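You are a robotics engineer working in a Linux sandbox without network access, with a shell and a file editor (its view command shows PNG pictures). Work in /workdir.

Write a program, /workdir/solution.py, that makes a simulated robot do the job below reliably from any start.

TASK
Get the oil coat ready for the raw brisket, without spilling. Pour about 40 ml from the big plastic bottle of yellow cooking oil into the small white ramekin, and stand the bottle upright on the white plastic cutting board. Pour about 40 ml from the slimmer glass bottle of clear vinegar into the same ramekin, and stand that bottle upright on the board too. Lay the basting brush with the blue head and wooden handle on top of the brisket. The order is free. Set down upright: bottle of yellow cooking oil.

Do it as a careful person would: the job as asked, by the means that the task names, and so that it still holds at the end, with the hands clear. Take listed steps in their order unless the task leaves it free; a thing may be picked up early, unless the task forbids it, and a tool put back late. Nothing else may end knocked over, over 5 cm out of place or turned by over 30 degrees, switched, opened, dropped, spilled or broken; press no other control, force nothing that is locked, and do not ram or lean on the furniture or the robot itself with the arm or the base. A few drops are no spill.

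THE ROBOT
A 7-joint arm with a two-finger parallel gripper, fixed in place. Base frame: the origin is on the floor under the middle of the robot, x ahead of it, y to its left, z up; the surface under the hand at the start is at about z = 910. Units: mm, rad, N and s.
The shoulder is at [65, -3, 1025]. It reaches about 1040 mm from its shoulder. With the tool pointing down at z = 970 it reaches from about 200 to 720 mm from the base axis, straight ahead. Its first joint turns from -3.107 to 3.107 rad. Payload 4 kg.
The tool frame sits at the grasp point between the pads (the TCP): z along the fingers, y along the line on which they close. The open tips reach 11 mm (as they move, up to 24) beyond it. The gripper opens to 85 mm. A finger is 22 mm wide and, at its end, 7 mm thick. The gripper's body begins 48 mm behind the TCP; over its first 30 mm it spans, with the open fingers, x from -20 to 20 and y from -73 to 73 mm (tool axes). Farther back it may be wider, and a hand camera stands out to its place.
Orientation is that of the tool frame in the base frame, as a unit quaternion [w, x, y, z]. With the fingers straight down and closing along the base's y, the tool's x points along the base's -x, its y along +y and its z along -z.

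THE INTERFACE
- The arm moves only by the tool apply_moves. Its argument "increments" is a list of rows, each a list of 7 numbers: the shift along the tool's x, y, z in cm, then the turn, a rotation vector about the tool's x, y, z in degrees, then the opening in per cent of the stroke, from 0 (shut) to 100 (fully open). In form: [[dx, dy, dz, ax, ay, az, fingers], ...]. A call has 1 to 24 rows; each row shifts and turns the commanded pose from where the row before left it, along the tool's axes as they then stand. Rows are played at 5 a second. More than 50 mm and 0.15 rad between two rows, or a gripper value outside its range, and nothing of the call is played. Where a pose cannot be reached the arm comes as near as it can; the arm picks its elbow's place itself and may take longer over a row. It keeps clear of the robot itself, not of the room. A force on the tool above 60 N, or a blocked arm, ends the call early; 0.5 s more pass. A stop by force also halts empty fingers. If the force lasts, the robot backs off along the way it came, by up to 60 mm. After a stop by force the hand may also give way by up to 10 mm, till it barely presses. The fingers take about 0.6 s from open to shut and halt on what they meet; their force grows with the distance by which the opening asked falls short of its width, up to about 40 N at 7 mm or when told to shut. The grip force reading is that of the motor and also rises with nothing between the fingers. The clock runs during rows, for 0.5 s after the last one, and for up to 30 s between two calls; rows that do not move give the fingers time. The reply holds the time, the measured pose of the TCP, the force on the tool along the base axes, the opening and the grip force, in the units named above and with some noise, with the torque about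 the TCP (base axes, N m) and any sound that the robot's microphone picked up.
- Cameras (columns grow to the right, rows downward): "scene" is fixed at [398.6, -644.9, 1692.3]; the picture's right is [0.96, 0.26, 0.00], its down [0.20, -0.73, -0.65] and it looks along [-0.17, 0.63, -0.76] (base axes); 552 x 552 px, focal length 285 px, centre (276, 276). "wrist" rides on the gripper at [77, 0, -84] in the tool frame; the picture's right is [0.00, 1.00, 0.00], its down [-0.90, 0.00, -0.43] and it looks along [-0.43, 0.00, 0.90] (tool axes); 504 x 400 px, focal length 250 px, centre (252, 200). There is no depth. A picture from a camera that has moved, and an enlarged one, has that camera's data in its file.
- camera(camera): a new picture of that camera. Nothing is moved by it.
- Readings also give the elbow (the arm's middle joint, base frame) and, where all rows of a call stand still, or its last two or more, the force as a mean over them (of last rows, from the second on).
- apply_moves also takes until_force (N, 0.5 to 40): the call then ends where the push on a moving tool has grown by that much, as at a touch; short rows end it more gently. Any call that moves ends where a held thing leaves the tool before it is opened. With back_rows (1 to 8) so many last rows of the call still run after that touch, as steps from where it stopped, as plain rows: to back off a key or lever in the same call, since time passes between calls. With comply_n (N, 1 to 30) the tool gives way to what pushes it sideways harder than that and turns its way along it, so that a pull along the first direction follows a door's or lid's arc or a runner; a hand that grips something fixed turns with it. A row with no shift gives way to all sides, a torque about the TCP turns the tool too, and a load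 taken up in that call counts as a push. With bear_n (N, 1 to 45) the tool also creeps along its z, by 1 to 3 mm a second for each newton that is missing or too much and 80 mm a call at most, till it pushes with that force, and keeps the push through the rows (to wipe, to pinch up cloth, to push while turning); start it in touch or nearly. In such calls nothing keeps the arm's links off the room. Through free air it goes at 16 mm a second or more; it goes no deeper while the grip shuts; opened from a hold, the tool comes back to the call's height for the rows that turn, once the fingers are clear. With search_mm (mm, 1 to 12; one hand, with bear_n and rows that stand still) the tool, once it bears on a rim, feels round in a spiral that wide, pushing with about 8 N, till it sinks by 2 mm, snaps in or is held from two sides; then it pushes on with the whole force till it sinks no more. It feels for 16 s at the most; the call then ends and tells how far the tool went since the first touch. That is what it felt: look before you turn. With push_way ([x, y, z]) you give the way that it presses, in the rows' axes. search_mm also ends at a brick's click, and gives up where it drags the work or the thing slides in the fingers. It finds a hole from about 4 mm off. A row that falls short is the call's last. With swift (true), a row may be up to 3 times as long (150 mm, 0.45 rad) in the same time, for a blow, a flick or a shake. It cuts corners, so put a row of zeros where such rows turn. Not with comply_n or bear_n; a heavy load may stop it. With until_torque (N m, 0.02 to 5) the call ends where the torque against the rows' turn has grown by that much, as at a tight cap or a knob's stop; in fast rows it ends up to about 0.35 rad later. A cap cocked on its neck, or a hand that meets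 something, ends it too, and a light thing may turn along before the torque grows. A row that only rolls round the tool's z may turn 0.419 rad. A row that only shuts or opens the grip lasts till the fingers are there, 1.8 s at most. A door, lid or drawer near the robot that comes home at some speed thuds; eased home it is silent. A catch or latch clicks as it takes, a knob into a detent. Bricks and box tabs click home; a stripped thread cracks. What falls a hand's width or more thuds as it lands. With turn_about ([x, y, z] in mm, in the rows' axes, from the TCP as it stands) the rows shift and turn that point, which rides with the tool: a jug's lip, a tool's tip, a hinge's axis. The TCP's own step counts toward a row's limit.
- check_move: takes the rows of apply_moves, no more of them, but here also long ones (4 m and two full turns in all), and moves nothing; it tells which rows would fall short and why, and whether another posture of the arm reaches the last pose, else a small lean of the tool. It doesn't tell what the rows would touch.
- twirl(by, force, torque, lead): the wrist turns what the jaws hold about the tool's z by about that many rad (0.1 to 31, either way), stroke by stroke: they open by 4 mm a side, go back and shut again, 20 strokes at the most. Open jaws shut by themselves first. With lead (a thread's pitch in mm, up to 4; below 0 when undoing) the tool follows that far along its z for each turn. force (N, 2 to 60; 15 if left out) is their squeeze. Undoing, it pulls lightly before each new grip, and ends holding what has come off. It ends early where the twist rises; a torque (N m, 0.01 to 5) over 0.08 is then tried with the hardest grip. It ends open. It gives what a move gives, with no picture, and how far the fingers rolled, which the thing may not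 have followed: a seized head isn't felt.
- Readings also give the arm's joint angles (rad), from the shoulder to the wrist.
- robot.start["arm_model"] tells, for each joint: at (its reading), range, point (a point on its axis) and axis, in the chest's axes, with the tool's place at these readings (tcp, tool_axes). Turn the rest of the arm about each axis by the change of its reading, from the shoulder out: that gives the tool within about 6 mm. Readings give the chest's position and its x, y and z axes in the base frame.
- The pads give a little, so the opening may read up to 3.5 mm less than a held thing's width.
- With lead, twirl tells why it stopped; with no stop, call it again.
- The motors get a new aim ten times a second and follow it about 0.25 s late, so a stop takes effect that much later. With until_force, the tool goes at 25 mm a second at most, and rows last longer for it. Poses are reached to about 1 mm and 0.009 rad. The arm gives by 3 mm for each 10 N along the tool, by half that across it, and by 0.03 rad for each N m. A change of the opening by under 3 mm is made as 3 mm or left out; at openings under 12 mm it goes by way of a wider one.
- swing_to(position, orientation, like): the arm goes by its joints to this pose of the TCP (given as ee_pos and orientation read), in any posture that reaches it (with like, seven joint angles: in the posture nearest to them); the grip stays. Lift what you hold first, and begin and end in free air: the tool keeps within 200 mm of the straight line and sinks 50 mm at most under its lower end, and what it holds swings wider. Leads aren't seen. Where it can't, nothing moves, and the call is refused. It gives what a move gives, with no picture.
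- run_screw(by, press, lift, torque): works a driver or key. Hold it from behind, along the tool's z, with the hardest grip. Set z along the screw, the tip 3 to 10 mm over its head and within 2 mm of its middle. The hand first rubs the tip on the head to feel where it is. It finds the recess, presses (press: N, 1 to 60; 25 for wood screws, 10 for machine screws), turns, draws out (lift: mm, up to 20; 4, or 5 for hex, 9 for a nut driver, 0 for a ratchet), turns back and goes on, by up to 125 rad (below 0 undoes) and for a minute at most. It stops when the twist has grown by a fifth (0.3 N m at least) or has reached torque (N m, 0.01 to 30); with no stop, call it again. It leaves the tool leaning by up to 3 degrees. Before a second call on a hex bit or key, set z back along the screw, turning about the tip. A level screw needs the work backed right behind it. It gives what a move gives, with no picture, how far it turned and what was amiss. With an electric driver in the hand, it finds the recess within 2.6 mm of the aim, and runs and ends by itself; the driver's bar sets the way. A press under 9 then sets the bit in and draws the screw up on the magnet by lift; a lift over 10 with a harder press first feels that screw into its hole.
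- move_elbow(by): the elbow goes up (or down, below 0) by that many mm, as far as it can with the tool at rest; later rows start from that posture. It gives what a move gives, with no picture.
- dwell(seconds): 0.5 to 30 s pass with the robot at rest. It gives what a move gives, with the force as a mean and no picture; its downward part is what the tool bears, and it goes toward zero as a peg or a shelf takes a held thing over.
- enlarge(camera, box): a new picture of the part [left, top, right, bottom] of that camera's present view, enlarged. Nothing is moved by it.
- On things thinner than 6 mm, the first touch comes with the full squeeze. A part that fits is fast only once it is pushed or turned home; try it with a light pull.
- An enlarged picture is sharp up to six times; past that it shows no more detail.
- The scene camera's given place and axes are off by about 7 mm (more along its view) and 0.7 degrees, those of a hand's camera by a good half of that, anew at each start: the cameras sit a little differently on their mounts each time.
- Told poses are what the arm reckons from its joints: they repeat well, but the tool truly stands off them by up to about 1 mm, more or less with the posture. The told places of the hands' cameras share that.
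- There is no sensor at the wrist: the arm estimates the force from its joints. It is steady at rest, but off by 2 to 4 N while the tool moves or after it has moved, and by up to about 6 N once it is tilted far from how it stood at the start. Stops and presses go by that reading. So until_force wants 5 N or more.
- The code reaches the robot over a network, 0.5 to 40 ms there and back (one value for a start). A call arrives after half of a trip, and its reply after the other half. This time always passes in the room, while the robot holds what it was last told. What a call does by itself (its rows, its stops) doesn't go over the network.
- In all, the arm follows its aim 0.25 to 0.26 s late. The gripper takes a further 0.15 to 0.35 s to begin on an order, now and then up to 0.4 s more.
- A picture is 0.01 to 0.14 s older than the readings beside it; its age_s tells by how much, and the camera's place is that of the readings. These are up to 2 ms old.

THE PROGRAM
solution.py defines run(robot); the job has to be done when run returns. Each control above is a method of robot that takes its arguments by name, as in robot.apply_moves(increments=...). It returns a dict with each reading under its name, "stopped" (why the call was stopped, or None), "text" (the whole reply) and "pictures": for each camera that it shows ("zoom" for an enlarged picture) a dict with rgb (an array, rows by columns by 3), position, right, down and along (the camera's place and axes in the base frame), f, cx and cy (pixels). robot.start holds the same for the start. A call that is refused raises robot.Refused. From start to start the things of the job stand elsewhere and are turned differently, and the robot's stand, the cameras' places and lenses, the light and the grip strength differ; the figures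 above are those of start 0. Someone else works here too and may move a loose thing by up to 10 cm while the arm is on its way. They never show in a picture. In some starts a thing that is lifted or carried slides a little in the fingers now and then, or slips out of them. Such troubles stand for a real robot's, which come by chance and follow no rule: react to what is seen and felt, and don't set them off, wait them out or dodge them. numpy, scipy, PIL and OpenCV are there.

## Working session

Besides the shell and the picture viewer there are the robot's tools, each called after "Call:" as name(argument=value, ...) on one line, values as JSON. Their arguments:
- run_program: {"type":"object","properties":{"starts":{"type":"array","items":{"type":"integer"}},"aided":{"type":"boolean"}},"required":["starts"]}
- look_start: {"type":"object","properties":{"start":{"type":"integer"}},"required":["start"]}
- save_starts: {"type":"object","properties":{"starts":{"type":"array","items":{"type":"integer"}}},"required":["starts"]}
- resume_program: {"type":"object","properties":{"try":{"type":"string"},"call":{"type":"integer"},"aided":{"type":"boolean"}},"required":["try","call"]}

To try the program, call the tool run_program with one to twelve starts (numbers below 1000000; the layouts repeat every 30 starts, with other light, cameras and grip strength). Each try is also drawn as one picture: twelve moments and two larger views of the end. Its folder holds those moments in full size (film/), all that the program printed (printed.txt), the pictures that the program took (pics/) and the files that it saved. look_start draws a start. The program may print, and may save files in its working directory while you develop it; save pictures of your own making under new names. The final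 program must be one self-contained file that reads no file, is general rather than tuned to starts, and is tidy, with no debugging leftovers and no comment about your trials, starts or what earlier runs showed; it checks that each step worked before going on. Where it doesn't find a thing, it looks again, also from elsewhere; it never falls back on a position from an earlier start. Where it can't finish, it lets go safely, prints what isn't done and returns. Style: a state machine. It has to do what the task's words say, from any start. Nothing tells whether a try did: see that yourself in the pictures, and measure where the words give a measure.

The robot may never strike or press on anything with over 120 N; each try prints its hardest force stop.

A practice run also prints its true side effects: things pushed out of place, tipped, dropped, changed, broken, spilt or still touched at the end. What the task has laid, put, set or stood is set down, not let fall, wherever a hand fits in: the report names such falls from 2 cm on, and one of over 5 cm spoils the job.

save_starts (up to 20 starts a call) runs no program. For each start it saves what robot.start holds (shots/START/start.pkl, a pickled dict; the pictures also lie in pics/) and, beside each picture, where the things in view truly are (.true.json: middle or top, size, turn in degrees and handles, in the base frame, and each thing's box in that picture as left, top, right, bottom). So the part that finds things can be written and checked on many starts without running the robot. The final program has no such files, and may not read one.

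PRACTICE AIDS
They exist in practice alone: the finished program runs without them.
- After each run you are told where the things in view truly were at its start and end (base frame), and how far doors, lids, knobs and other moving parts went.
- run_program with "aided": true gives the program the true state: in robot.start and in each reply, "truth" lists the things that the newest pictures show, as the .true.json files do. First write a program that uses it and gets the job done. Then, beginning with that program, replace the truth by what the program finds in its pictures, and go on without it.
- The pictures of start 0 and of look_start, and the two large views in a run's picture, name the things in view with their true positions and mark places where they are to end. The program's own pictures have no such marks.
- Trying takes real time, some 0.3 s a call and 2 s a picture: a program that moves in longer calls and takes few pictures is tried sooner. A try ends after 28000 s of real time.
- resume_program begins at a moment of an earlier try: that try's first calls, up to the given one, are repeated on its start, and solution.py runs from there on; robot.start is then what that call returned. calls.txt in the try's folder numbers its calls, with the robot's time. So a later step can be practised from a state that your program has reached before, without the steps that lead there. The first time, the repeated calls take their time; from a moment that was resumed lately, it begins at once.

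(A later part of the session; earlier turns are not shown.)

View /workdir/dev/m.png

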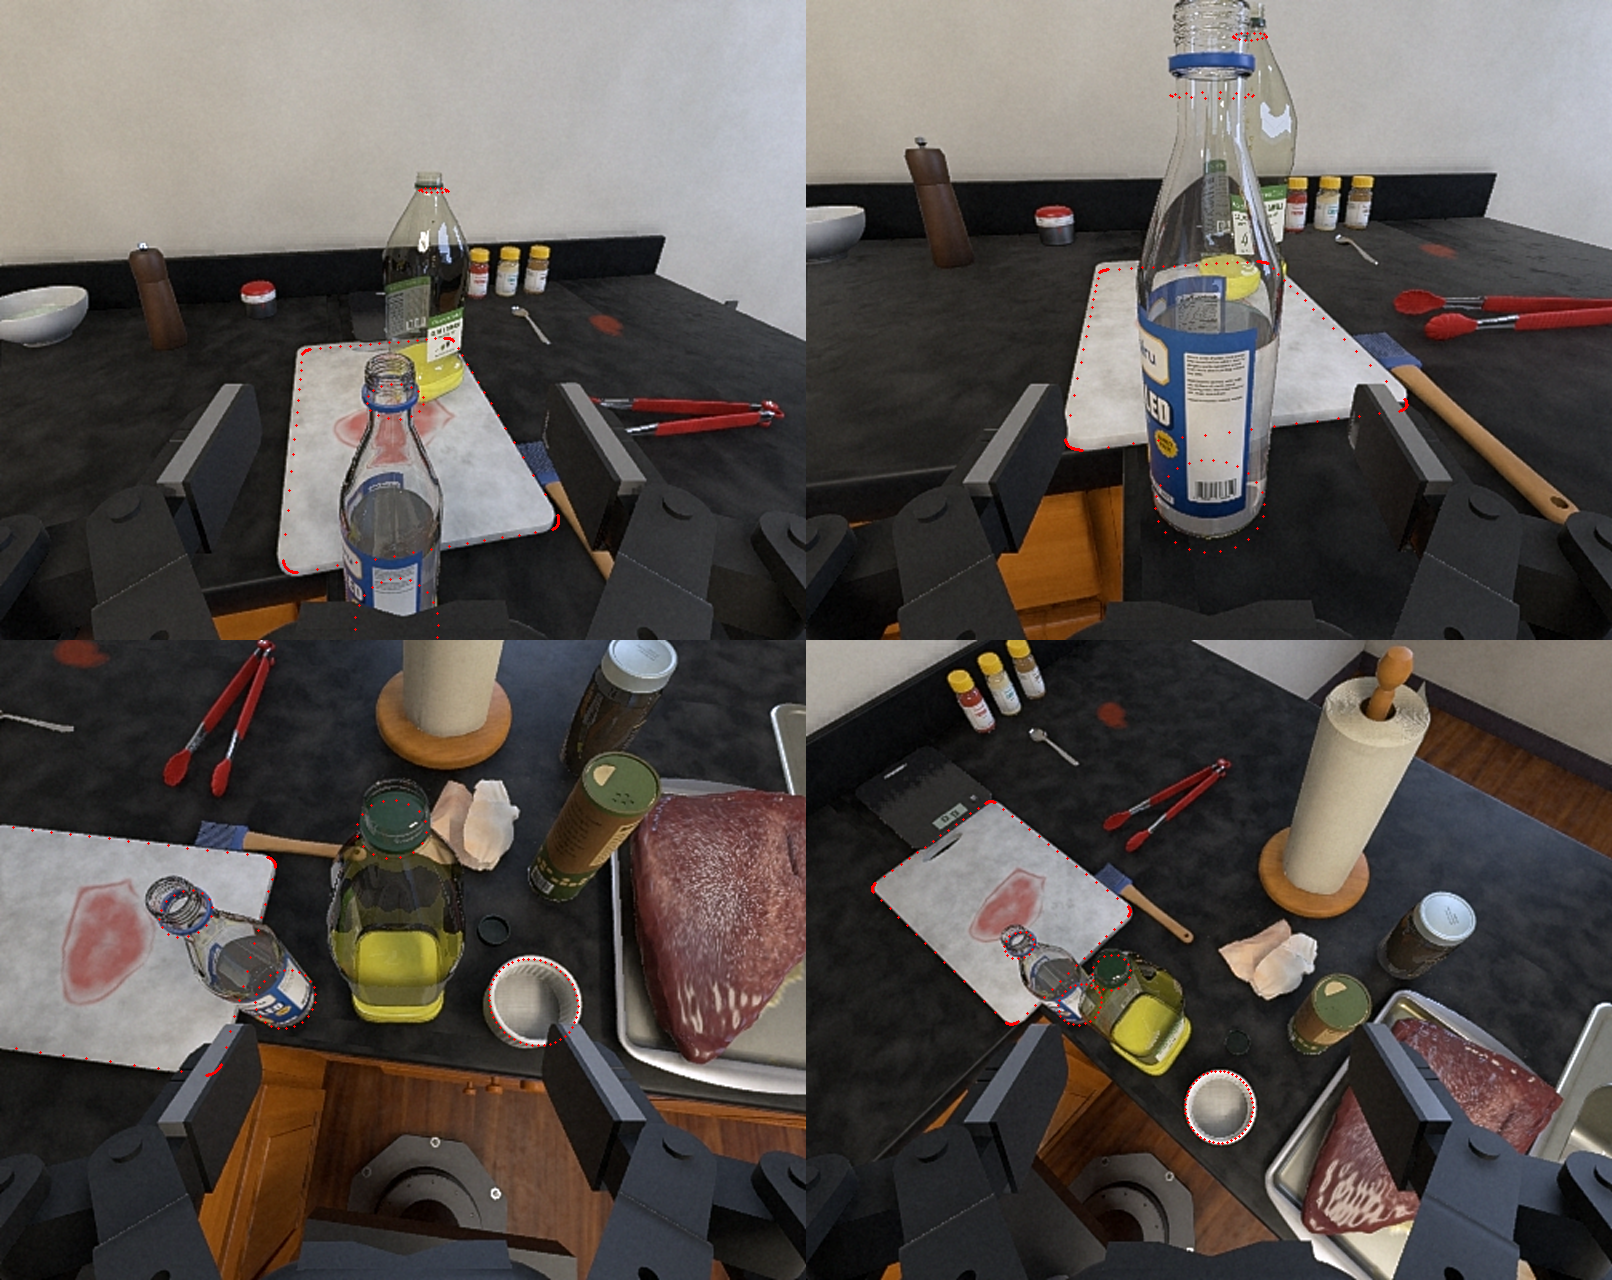

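```bash
cd /workdir; ls; ls dev src; wc -l src/*; cat src/a_head*
```

```text
__pycache__
dev
pics
runs
shots
solution.py
src
start0
dev:
H1.npy
H10.npy
H15.npy
H16.npy
H2.npy
H20.npy
H21.npy
H23.npy
H28.npy
H4.npy
H7.npy
ba.py
base.py
build.sh
cover.py
cover2.py
cover3.py
cover4.py
crop.py
dump.py
dump2.py
ed.py
exp_hold.py
exp_survey.py
kin.py
last.sh
lay.py
lg.sh
list.py
log.py
m.png
mkwalls.py
mont.py
mounts.pkl
over.py
picat.py
plantest.py
pourmap.py
rect.py
ringset.pkl
sift_mount.py
surveys.pkl
surveys.py
t.py
t10.py
t11.py
t12.py
t13.py
t14.py
t15.py
t16.py
t2.py
t20.py
t21.py
t22.py
t23.py
t24.py
t25.py
t26.py
t3.py
t4.py
t5.py
t6.py
t7.py
t8.py
t9.py
truth.py
unroll.py
vis.py
walls_019_start25.pkl
walls_019_start3.pkl
walls_024_start25.pkl
walls_024_start3.pkl

src:
a_head.py
b_plan.py
c_arm.py
d_view.py
e_find.py
f_job.py
  117 src/a_head.py
  425 src/b_plan.py
  110 src/c_arm.py
  107 src/d_view.py
  377 src/e_find.py
  505 src/f_job.py
 1641 total
"""Pours oil and vinegar into the ramekin, stands both bottles on the board and lays the brush on the brisket.

All lengths are mm in the base frame, and all angles are rad unless a name says otherwise.
"""
import time
from collections import Counter
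from contextlib import contextmanager
from dataclasses import dataclass
from enum import Enum, auto
from itertools import product

import cv2
import numpy as np
from scipy import ndimage, optimize
from scipy.sparse import csgraph
from scipy.spatial.transform import Rotation

COUNTER = 910.0
UP = np.array([0.0, 0.0, 1.0])
STROKE = 85.0
BACK_OFF = 95.0             # of the TCP from a bottle before it closes in
TIP_REACH = 23.0            # of nearly shut fingers beyond the TCP

BOARD_SIZE, BOARD_THICKNESS = np.array([380.0, 260.0]), 11.0
RAMEKIN_RADIUS, RAMEKIN_HEIGHT = 44.5, 46.0
BRUSH_LENGTH = 206.0
RAMEKIN_FLOOR, RAMEKIN_BORE, ML_PER_MM = 7.3, 37.5, 4.3
DOSE_ML = 40.0


@dataclass(frozen=True)
class Bottle:
    """The shape of a bottle, and how it is held and tipped. Heights count from its foot, tilts are degrees."""
    name: str
    height: float
    tiers: tuple            # (radius, top) of the stacked cylinders that enclose it
    ring_height: float      # the coloured ring on its neck
    ring_size: tuple        # its radius and width
    grip_height: float
    grip_width: float
    grip_short: float       # the TCP stops this far short of its axis
    come_down: float        # the open fingers pass this much above the grip
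    sag: float              # how far it may hang back in the fingers when tipped
    ready_tilt: float       # safe anywhere
    dry_tilt: float         # from here on it may pour
    usual_tilt: float
    last_tilt: float
    tilt_steps: tuple       # till it runs, and while it runs
    pitches: tuple          # (downward pitch of the pouring hand, its cost)

    def spheres(self):
        """Spheres (height, y, z, radius) that fill it."""
        radius = self.tiers[0][0]
        spheres = [(8, y, z, 8) for y, z, _ in circle((0, 0), radius - 8, 0, 10)]
        for height in np.arange(radius, self.height, 30.0):
            spheres.append((height, 0, 0, next(r for r, top in self.tiers if top - r / 2 > height or top == self.height)))
        return np.array(spheres, float)


OIL = Bottle(name="oil", height=286.0, tiers=((54, 205), (43, 235), (30, 260), (18, 286)), ring_height=274.0,
             ring_size=(16.5, 4.5), grip_height=210.0, grip_width=82.0, grip_short=3.0, come_down=36.0,
             sag=6.0, ready_tilt=65.0, dry_tilt=88.0, usual_tilt=98.0, last_tilt=116.0, tilt_steps=(0.65, 0.3),
             pitches=((7, 0.0), (18, 1.5), (30, 4.0)))
VINEGAR = Bottle(name="vinegar", height=233.0, tiers=((33, 155), (25, 180), (16, 233)), ring_height=217.0,
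                 ring_size=(15.5, 7.0), grip_height=126.0, grip_width=65.0, grip_short=-2.0, come_down=0.0,
                 sag=1.0, ready_tilt=52.0, dry_tilt=73.0, usual_tilt=84.0, last_tilt=102.0, tilt_steps=(0.5, 0.25),
                 pitches=((25, 0.0), (35, 0.3), (15, 1.5), (45, 1.5)))


class Trouble(Exception):
    """A step did not work out."""


# ---------------------------------------------------------------- geometry

def unit(v):
    return np.asarray(v, float) / np.linalg.norm(v)


def wrap(angle, period=2 * np.pi):
    return (angle + period / 2) % period - period / 2


def heading(azimuth):
    return np.stack([np.cos(azimuth), np.sin(azimuth), np.zeros_like(azimuth, dtype=float)], -1)


def turn(axis, angle):
    """Rotation matrices about one coordinate axis (0, 1 or 2)."""
    angle = np.asarray(angle, float)
    i, j = (axis + 1) % 3, (axis + 2) % 3
    out = np.zeros(angle.shape + (3, 3))
    out[..., axis, axis] = 1
    out[..., i, i] = out[..., j, j] = np.cos(angle)
    out[..., j, i], out[..., i, j] = np.sin(angle), -np.sin(angle)
    return out


def hand_axes(azimuth, pitch=0.0, roll=0.0):
    """The tool pointing along an azimuth with its camera on top, pitched down, then rolled about the fingers."""
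    level = np.array([[0.0, 0.0, 1.0], [0.0, -1.0, 0.0], [1.0, 0.0, 0.0]])
    return turn(2, azimuth) @ turn(1, pitch) @ level @ turn(2, roll)


def circle(centre, radius, z, count=48):
    return np.array([centre[0], centre[1], z]) + radius * heading(np.arange(count) * 2 * np.pi / count)


def segment_distance(points, a, b):
    along = b - a
    share = np.clip(((points - a) * along).sum(-1) / (along * along).sum(-1), 0, 1)
    return np.linalg.norm(points - a - share[..., None] * along, axis=-1)


def on_board(board, places, margin=0.0):
    local = (places - board[:2]) @ turn(2, board[2])[:2, :2]
    return np.all(np.abs(local) < BOARD_SIZE / 2 - margin, axis=-1)
```

```bash
cd /workdir; cat src/f_job*
```

```text
# ---------------------------------------------------------------- the job

class State(Enum):
    SURVEY = auto()
    CHOOSE = auto()
    GRASP = auto()
    POUR = auto()
    STAND = auto()
    PICK_BRUSH = auto()
    LAY_BRUSH = auto()
    RECOVER = auto()
    FINISH = auto()


def survey_states(shoulder, round_number):
    """Hand states on two arcs from which the wrist camera overlooks the counter; each round stands a little aside."""
    aside = round_number % 3
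    arcs = []
    for radius, z, pitch, azimuths, skew in ((350, 1390, 41, np.linspace(75, -90, 12), 40),
                                             (380, 1370, 60, np.linspace(-45, 45, 8), np.linspace(-30, 20, 8))):
        azimuths = azimuths - 5 * aside
        xy = shoulder[:2] + (radius + 10 * aside) * heading(np.radians(azimuths))[:, :2]
        arcs.append(np.column_stack(np.broadcast_arrays(*xy.T, z - 8 * aside, *np.radians(
            np.broadcast_arrays(azimuths + skew, pitch, 0)))))
    return np.vstack(arcs)


class Job:
    """The state machine. Each state does one step, checks it and names the next state; Trouble leads to RECOVER."""
    MOST_TROUBLES = 12
    MOST_ATTEMPTS = 5
    RUN_ON = 2.0, 0.35      # what still runs after the order to tip back: ml, and seconds' worth of the flow

    def __init__(self, robot):
        self.robot = robot
        self.kin = Kinematics(robot.start)
        self.room = Room(self.kin)
        self.planner = Planner(self.kin, self.room)
        self.arm = Arm(robot, self.kin)
        self.mount, self.balance = np.zeros(6), np.ones(3)
        self.views, self.surveys, self.fresh, self.mapped = [], 0, False, False
        self.board = self.ramekin = self.brisket = self.brush = self.faces = None
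        self.feet, self.poured, self.brush_laid = {}, {OIL: 0.0, VINEGAR: 0.0}, False
        self.level, self.base = 0.0, {OIL: 0.0}
        self.plan, self.hold, self.brush_held = None, None, None
        self.troubles, self.attempts, self.in_doubt = 0, Counter(), False

    def run(self):
        steps = {State.SURVEY: self.survey, State.CHOOSE: self.choose, State.GRASP: self.grasp, State.POUR: self.pour,
                 State.STAND: self.stand, State.PICK_BRUSH: self.pick_brush, State.LAY_BRUSH: self.lay_brush,
                 State.RECOVER: self.recover}
        state = State.SURVEY
        while state is not State.FINISH:
            try:
                state = steps[state]()
            except (Trouble, self.robot.Refused) as trouble:
                print(f"{state.name}: {trouble}")
                self.troubles, self.in_doubt = self.troubles + 1, True
                if isinstance(trouble, Lost):
                    self.hold = self.brush_held = None
                state = State.RECOVER if self.troubles < self.MOST_TROUBLES + 8 else State.FINISH
        self.finish()

    # ------------------------------------------------------------ helpers

    def look(self):
        return View(self.robot.camera(camera="wrist")["pictures"]["wrist"], self.mount, self.balance)

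    def swing(self, joints, spheres):
        route = self.planner.swing_route(self.arm.joints, joints, spheres)
        if route is None:
            raise Trouble("no free way for the arm")
        for posture in route[1:]:
            self.arm.swing(posture)

    def move(self, *states, **options):
        return self.arm.glide(np.vstack([self.arm.state(), *states]), **options)

    def place_bottle(self, bottle, foot):
        self.feet[bottle] = foot
        self.room.set_thing(bottle.name, foot, bottle.tiers)

    def place_ramekin(self, foot):
        self.ramekin = foot
        self.room.set_thing("ramekin", foot, [(RAMEKIN_RADIUS, RAMEKIN_HEIGHT)])

    def support(self, place):
        return COUNTER + BOARD_THICKNESS * on_board(self.board, place[:2])

    def needs_pour(self, bottle):
        return self.poured[bottle] < DOSE_ML - 6

    def stands_on_board(self, bottle):
        return bottle in self.feet and on_board(self.board, self.feet[bottle][:2], bottle.tiers[0][0] - 10)

    def open_work(self):
        work = [f"pour the {bottle.name}" for bottle in (OIL, VINEGAR) if self.needs_pour(bottle)]
        work += [f"stand the {bottle.name} on the board" for bottle in (OIL, VINEGAR) if not self.stands_on_board(bottle)]
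        return work + ["lay the brush on the brisket"] * (not self.brush_laid)

    # ------------------------------------------------------------ looking round and choosing

    def survey(self):
        """Looks over the counter and finds the things anew."""
        if not self.surveys:
            self.arm.shift(max(0, COUNTER + 352 - self.arm.tcp[2]) * UP, step=30)
            near = np.linalg.norm(Chart([], Room.CELL).places() - self.kin.shoulder[:2], axis=-1) < 200
            self.room.set_clutter(np.where(near, 0.0, 330.0))
        states = survey_states(self.kin.shoulder, self.surveys)
        self.surveys += 1
        postures = self.kin.inverse(*poses_of(states), 1)
        self.swing(postures[0], hand_spheres(STROKE))
        pictures = [self.look().picture]
        for posture in postures[1:]:
            self.arm.swing(posture)
            pictures.append(self.look().picture)
        self.balance = white_balance([hide_fingers(View(picture)) for picture in pictures])
        self.views = [hide_fingers(View(picture, self.mount, self.balance)) for picture in pictures]
        self.find_things()
        self.fresh, self.mapped, self.in_doubt = True, False, False
        return State.CHOOSE

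    def find_things(self):
        views = self.views
        (board, board_score), (ramekin, ramekin_score) = find_board(views), find_ramekin(views)
        if board_score < 0.35 or ramekin_score < 0.25:
            raise Trouble("the board or the ramekin is not in sight")
        self.mount, self.board, ramekin, agree = calibrate(views, board, ramekin)
        if agree < 0.5:
            raise Trouble("the outlines of the board and the ramekin are not clear")
        self.feet, self.room.things = {}, {}
        self.place_ramekin(np.array([*ramekin, COUNTER]))
        foot, score = find_vinegar(views, self.board)
        if score > 0.15:
            self.place_bottle(VINEGAR, foot)
        foot, score = find_oil(views, self.board)
        if score > 0.22:
            foot, self.faces = fit_oil(views, foot)
            self.place_bottle(OIL, foot)
        brisket, score = find_brisket(views)
        top = surface_height(views, brisket) if score > 0.4 else None
        self.brisket = None if top is None else (brisket, top)
        self.brush_laid = top is not None and brush_lies_at(views, brisket, top)
        brush, score = find_brush(Chart(views, 3.0), 10.0, np.radians(np.arange(0, 360, 5)))
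        self.brush = brush if score > 0.25 else None

    def grip(self, hold, most_cost):
        """The azimuth from which a bottle can be taken in a hold, to pour from it or to move it; or None."""
        bottle = hold.bottle
        if bottle not in self.feet or self.attempts[bottle] >= self.MOST_ATTEMPTS:
            return None
        onward = self.spots(bottle) if isinstance(hold, NeckHold) else self.ramekin
        return self.planner.grip(hold, self.feet[bottle], self.faces if bottle is OIL else None, most_cost, onward)

    def bottle_choices(self):
        """(hold, most cost) in order of preference: pour with ample room, else first make room by moving a bottle."""
        moving = [VINEGAR, OIL]
        bottle = next((bottle for bottle in (OIL, VINEGAR) if self.needs_pour(bottle)), None)
        if bottle is not None:
            yield SideHold(bottle), Planner.EASY
            other = VINEGAR if bottle is OIL else OIL
            with self.room.supposing(other.name, None, None):
                moving = [bottle, other] if self.grip(SideHold(bottle), Planner.EASY) is None else [other, bottle]
        necks = [NeckHold(each, *slant) for each in moving for slant in NeckHold.SLANTS]
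        yield from [(hold, Planner.EASY) for hold in necks if not self.stands_on_board(hold.bottle)]
        if bottle is not None:
            yield SideHold(bottle), np.inf
            yield from [(hold, Planner.EASY) for hold in necks]

    def choose(self):
        """Picks the next step that has room: the oil, the vinegar, then the brush."""
        if self.fresh and not self.open_work() or self.troubles >= self.MOST_TROUBLES:
            return State.FINISH
        if not self.mapped:
            self.room.set_clutter(map_clutter(self.views, self.room.things, self.board, self.kin.shoulder))
            self.mapped = True
        if len(self.feet) == 2 or self.troubles > 1:
            for hold, most_cost in self.bottle_choices():
                azimuth = self.grip(hold, most_cost)
                if azimuth is not None:
                    self.plan = hold, azimuth
                    return State.GRASP
            if not (self.brush_laid or self.brush is None or self.brisket is None
                    or self.attempts["brush"] >= self.MOST_ATTEMPTS):
                return State.PICK_BRUSH
        if not self.fresh:
            return State.SURVEY
        self.attempts["look again"] += 1
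        if self.attempts["look again"] > 3:
            return State.FINISH
        raise Trouble("something is not in sight or cannot be got at")

    # ------------------------------------------------------------ the bottles

    def sight_bottle(self, bottle, foot, from_above):
        """The foot of a standing bottle as the wrist camera sees it now, which must be about where it was."""
        centre, upright = foot + bottle.ring_height * UP, hand_axes(self.arm.state()[3])
        ring = find_ring(hide_fingers(self.look()) if from_above else self.look(), bottle, centre, upright,
                         UP if from_above else upright[:, 2], 30.0)
        if ring is None or np.linalg.norm(ring - centre) > 20:
            raise Trouble(f"the {bottle.name} does not stand where it was expected")
        return np.array([*ring[:2], foot[2]])

    def ring_in_hand(self, view, bottle, expected):
        tcp, axes = self.arm.tcp, self.arm.axes
        ring = find_ring(view, bottle, tcp + axes @ expected, axes, axes[:, 2], 25.0)
        if ring is None:
            raise Trouble(f"the {bottle.name}'s neck is not where it should be in the hand")
        return axes.T @ (ring - tcp)

    def check_hold(self, view):
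        """Follows the held bottle by its ring, and objects when it has slid or leans too far."""
        hold = self.hold
        if self.arm.gap < hold.width - 10:
            raise Slid(f"the {hold.bottle.name} has slid in the fingers")
        if isinstance(hold, SideHold):
            hold.ring = self.ring_in_hand(view, hold.bottle, hold.ring + hold.bias) - hold.bias
            if hold.axis()[0] < np.cos(np.radians(16)):
                raise Slid(f"the {hold.bottle.name} leans in the fingers")

    def grasp(self):
        """Comes to a bottle, looking at each stage, grips it and lifts it."""
        (hold, azimuth), arm = self.plan, self.arm
        bottle, sideways = hold.bottle, isinstance(hold, SideHold)
        self.attempts[bottle] += 1
        self.fresh, foot = False, self.feet[bottle]
        if bottle is OIL:
            azimuth -= np.clip(wrap(azimuth - self.faces, np.pi / 2), -0.045, 0.045)
        self.swing(self.planner.joints(hold.approach(foot, azimuth)[0], hold)[0], hand_spheres(STROKE))
        for stage in range(1, 4 if sideways else 3):
            foot = self.sight_bottle(bottle, foot, from_above=stage == 1 or not sideways)
            arm.opening = 100 * hold.OPEN_GAP / STROKE
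            self.move(hold.approach(foot, azimuth)[stage], step=18)
        self.place_bottle(bottle, foot)
        if hold.come_down:
            arm.touch(arm.aim[0] - hold.come_down * UP, -3 * UP, 6, step=3)
        arm.fingers(0)
        if abs(arm.gap - hold.width) > 6:
            raise Trouble(f"the fingers did not close well on the {bottle.name}")
        if sideways:
            hold.ring[0] = lever = foot[2] + bottle.ring_height - arm.tcp[2]
            hold.bias = self.ring_in_hand(self.look(), bottle, hold.ring) - hold.ring
        self.hold = hold
        arm.shift(Planner.LIFT * UP, step=8)
        try:
            self.check_hold(self.look())
            if sideways and hold.ring[0] < lever - 8:
                raise Slid(f"the {bottle.name} did not come up with the hand")
        except Trouble:
            self.touch_down(Planner.LIFT)
            self.hold = None
            raise
        return State.POUR if sideways else State.STAND

    def aim(self, view, reaches, most_shift):
        """Finds the ramekin's foot, as this view has it, close to where it was."""
        foot, agree = fit_ramekin(view, self.ramekin, reaches)
        if agree < 0.5 or np.linalg.norm((foot - self.ramekin)[:2]) > most_shift:
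            raise Trouble("the ramekin is not where it was expected")
        return foot

    def pour(self):
        """Brings the bottle over the ramekin, aims by the wrist camera, pours the dose and tips the bottle back."""
        bottle = self.hold.bottle
        pour, route = self.planner.pour_route(self.arm.state(), self.hold, self.planner.pours(self.hold, self.ramekin))
        if pour is None:
            raise Trouble(f"no room to pour the {bottle.name}")
        self.arm.glide(route)
        try:
            self.check_hold(self.look())
            if self.move(pour.states(np.linspace(bottle.ready_tilt, bottle.dry_tilt, 5)), step=8, until_force=14):
                raise Trouble("something is in the way at the ramekin")
            view = self.look()
            self.check_hold(view)
            rim = self.aim(view, (14, 7, 3, 2), 18) + RAMEKIN_HEIGHT * UP
            pour.target = view.on_plane(view.project(rim), COUNTER + RAMEKIN_HEIGHT) - RAMEKIN_HEIGHT * UP
            self.place_ramekin(pour.target)
            self.dose(pour)
        except Lost:
            raise
        except Trouble:
            self.tip_back(pour)
            raise
        self.tip_back(pour)
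        return State.STAND

    def tip_back(self, pour):
        tilt = np.degrees(np.arccos(self.arm.aim[1][2, 0]))
        self.move(pour.states(np.linspace(tilt, pour.hold.bottle.ready_tilt, 5)), pour.entry(), step=20)

    def gauge(self, pour, tilt):
        """Tips the bottle to a tilt and looks: the ml in the ramekin or None, and whether the first oil has come."""
        self.arm.play(zip(*poses_of(pour.states(tilt))))
        view = self.look()
        foot = self.aim(view, (5, 2), 12)
        volume = read_volume(view, foot, self.level)
        if volume is not None:
            self.level = volume
        self.check_hold(view)
        return volume, pour.hold.bottle is OIL and self.level < 8 and oil_shows(view, foot)

    def settled_level(self, pour, tilt):
        """The ml in the ramekin while nothing runs."""
        volumes = []
        for _ in range(8):
            volume, _ = self.gauge(pour, tilt)
            volumes += [volume] * (volume is not None)
            if len(volumes) == 3:
                self.level = np.median(volumes)
                return self.level
        raise Trouble("the level in the ramekin cannot be read")

    def let_run(self, pour, tilt, goal):
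        """Tips on in small steps till the level is about to reach the goal or is lost from sight. Gives the last tilt."""
        arm, bottle = self.arm, pour.hold.bottle
        start, running, pause = self.level, False, 0
        record = [(arm.time - 1, start), (arm.time, start)]
        while arm.time - record[-1][0] < 2:
            volume, stream = self.gauge(pour, tilt)
            if volume is not None:
                record.append((arm.time, volume))
                self.poured[bottle] = volume - self.base[bottle]
            flow, level = np.polyfit(*(np.array(record[-3:]) - [arm.time, 0]).T, 1)
            if not running and (stream or level > start + 2.5):
                running, pause = True, 2
            seconds_left = (goal - level - self.RUN_ON[0]) / max(flow, 0.5) - self.RUN_ON[1]
            if running and seconds_left < 0.7:
                time.sleep(max(0.0, seconds_left))
                break
            pause -= 1
            if pause < 0 and volume is not None and flow < 1.0 + (goal - level) / 15:
                tilt += bottle.tilt_steps[running]
                pause = int(running)
            if tilt > bottle.last_tilt:
                raise Trouble(f"no more {bottle.name} comes")
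        return tilt

    def dose(self, pour):
        """Pours while watching the level, reads it again at rest, and tops up if need be."""
        bottle = pour.hold.bottle
        tilt = bottle.dry_tilt
        if bottle not in self.base:
            self.base[bottle] = self.settled_level(pour, tilt)
        for _ in range(4):
            tilt = self.let_run(pour, tilt, self.base[bottle] + DOSE_ML)
            self.arm.play(zip(*poses_of(pour.states(tilt - 5))))
            self.arm.rest(1.0)
            self.poured[bottle] = self.settled_level(pour, tilt - 5) - self.base[bottle]
            if not self.needs_pour(bottle):
                print(f"poured {self.poured[bottle]:.0f} ml of {bottle.name}")
                return
            tilt -= 1.5
        raise Trouble(f"too little {bottle.name} has come")

    def spots(self, bottle):
        """(cost, foot) of places on the board; best near its ends, off the brush, and leaving room for what is to pour."""
        spots, reach = [], BOARD_SIZE / 2 - bottle.tiers[0][0] - 30
        middle, other = np.array([*self.board[:2], COUNTER + BOARD_THICKNESS]), VINEGAR if bottle is OIL else OIL
        for along, across in product((-1, -0.5, 0, 0.5, 1), (-1, 0, 1)):
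            foot = middle + turn(2, self.board[2])[:, :2] @ (reach * [along, across])
            cost = 0.8 * (1 - abs(along)) + 0.2 * abs(across)
            if self.brush is not None and not self.brush_laid:
                cost += max(0, 260 - np.linalg.norm(foot[:2] - self.brush[:2])) / 40
            if self.needs_pour(bottle):
                cost += np.linalg.norm(foot - self.ramekin) / 150 + 5 * (np.linalg.norm(foot - self.feet[bottle]) < 40)
            if other in self.feet and self.needs_pour(other):
                with self.room.supposing(bottle.name, foot, bottle.tiers):
                    cost += 60 / max(10, self.planner.grip_clearance(SideHold(other), self.feet[other]).max())
            spots.append((cost, foot))
        return spots

    def touch_down(self, expected):
        """Lowers the held bottle till it bears on something, which it should do after the expected distance."""
        start = self.arm.aim
        if expected > 12:
            self.arm.shift((10 - expected) * UP, step=5, until_force=14)
        if not self.arm.touch(start[0] - expected * UP, -18 * UP, 10):
            self.arm.line(*start)
            raise Trouble("the bottle did not touch down")

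    def stand(self):
        """Carries the bottle to the board (or else back), sets it down by touch, lets go and sees that it stands."""
        arm, hold, bottle = self.arm, self.hold, self.hold.bottle
        self.attempts["set down"] += 1
        for spots in [self.spots(bottle), [(0.0, self.feet[bottle])]][self.attempts["set down"] > 2:]:
            foot, route = self.planner.stand_route(arm.state(), hold, spots)
            if route is not None:
                break
        else:
            raise Trouble(f"no room to stand the {bottle.name}")
        arm.glide(route)
        try:
            self.check_hold(self.look())
        except Trouble as trouble:
            print(f"setting down with care: {trouble}")
            self.in_doubt = True
        if isinstance(hold, SideHold):
            self.move([*route[-1, :5], -np.clip(hold.axis()[1], -0.25, 0.25)])
        self.touch_down((arm.tcp + arm.axes @ hold.point(0) - foot)[2])
        foot = np.array([*(arm.tcp + arm.axes @ hold.point(0))[:2], foot[2]])
        self.hold, self.attempts["set down"], azimuth = None, 0, route[-1, 3]
        arm.fingers(100 * hold.OPEN_GAP / STROKE)
        self.place_bottle(bottle, foot)
        arm.shift(Planner.RISE * UP, step=8)
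        arm.opening = 100.0
        self.move(hold.approach(foot, azimuth)[0], step=15)
        self.place_bottle(bottle, self.sight_bottle(bottle, foot, from_above=True))
        if bottle is OIL:
            self.faces = azimuth
        return State.SURVEY if self.in_doubt else State.CHOOSE

    # ------------------------------------------------------------ the brush

    def brush_spheres(self):
        """Spheres round the hand and the brush that it holds."""
        (tcp, axes), brush, support = self.brush_held
        points = [*brush[:2], support + 6] + np.linspace(-0.5, 0.5, 7)[:, None] * BRUSH_LENGTH * heading(brush[2])
        return np.vstack([hand_spheres(20.0), np.column_stack([(points - tcp) @ axes, np.full(7, 22.0)])])

    def pick_brush(self):
        """Looks at the brush from just above, pinches its handle and lifts it."""
        arm, brush = self.arm, self.brush
        self.attempts["brush"] += 1
        self.fresh, support = False, self.support(brush)
        grip = self.planner.brush_grip(brush, support, self.board)
        if grip is None:
            raise Trouble("no room to take the brush")
        arm.opening = 100.0
        self.swing(self.planner.top_joints(*grip)[0], hand_spheres(STROKE))
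        chart = Chart([hide_fingers(self.look())], 1.0, brush[:2] - 160, (320, 320))
        seen, score = find_brush(chart, support - COUNTER + 9, brush[2] + np.radians(np.arange(-12, 12.5, 1)))
        if score < 0.15 or np.linalg.norm(seen[:2] - brush[:2]) > 15:
            raise Trouble("the brush does not lie where it was expected")
        spin = turn(2, seen[2] - brush[2])
        tcp, axes = [*seen[:2], 0] + spin @ (grip[0] - [*brush[:2], 0]), spin @ grip[1]
        arm.opening = 42.0
        arm.line(tcp - 0.6 * Planner.HOVER * axes[:, 2], axes)
        arm.line(tcp - 12 * axes[:, 2], axes, step=15)
        arm.touch(tcp, 4 * axes[:, 2], 7)
        arm.line(arm.tcp + 2.5 * UP, axes)
        arm.fingers(0)
        if not 7 < arm.gap < 24:
            raise Trouble("the fingers did not close on the brush's handle")
        self.brush_held = arm.aim, seen, support
        arm.shift(15 * UP, step=8)
        arm.line(tcp - Planner.HOVER * axes[:, 2], axes)
        if arm.gap < 7:
            raise Lost("the brush did not come along")
        return State.LAY_BRUSH

    def lay_brush(self):
        """Brings the brush over the brisket, lowers it to just above the meat and lets go."""
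        arm, (brisket, top) = self.arm, self.brisket
        self.attempts["set down"] += 1
        lay = self.planner.brush_lay(*self.brush_held, brisket, top + 4, arm.joints)
        if self.attempts["set down"] > 2:
            lay = self.brush_held[0]
        if lay is None:
            raise Trouble("no room to lay the brush down")
        tcp, axes = lay
        self.swing(self.planner.top_joints(tcp, axes)[0], self.brush_spheres())
        if arm.gap < 7:
            raise Lost("the brush has left the fingers")
        if self.attempts["set down"] <= 2 and meat_share(self.look(), brisket, top) < 0.0:
            raise Trouble("the brisket does not lie where it was expected")
        arm.line(tcp - 15 * axes[:, 2], axes)
        arm.touch(tcp, np.zeros(3), 5)
        self.brush_held, self.attempts["set down"] = None, 0
        arm.fingers(45)
        arm.shift(10 * UP)
        arm.line(tcp - Planner.HOVER * axes[:, 2], axes)
        arm.fingers(100)
        return State.SURVEY

    # ------------------------------------------------------------ when something goes wrong

    def back_out(self):
        """Draws the open hand up and back from whatever is between the fingers, as far as there is room."""
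        arm, spheres = self.arm, hand_spheres(STROKE)
        for shift in (36 * UP, -BACK_OFF * arm.axes[:, 2], 80 * UP):
            tcp, axes = arm.aim
            shares = np.linspace(0, 1, 9)
            joints = self.kin.inverse(tcp + shares[:, None] * shift, np.array([axes] * 9), np.sign(arm.joints[5]))
            gaps = self.room.clearance(joints, spheres[spheres[:, 2] < -50])
            free = np.logical_and.accumulate(gaps >= min(gaps[0] - 1, 10))
            if free[1]:
                arm.shift(shares[free][-1] * shift, step=12)

    def recover(self):
        """Puts down what is held, clears the hand and looks again."""
        if self.hold is not None or self.brush_held is not None:
            if self.attempts["set down"] >= 5:
                return State.FINISH
            return State.STAND if self.hold is not None else State.LAY_BRUSH
        self.arm.fingers(100)
        self.back_out()
        return State.SURVEY if self.troubles < self.MOST_TROUBLES else State.FINISH

    def finish(self):
        work = self.open_work()
        print("Not done: " + "; ".join(work) if work else "The job is done.")


def run(robot):
    Job(robot).run()
```

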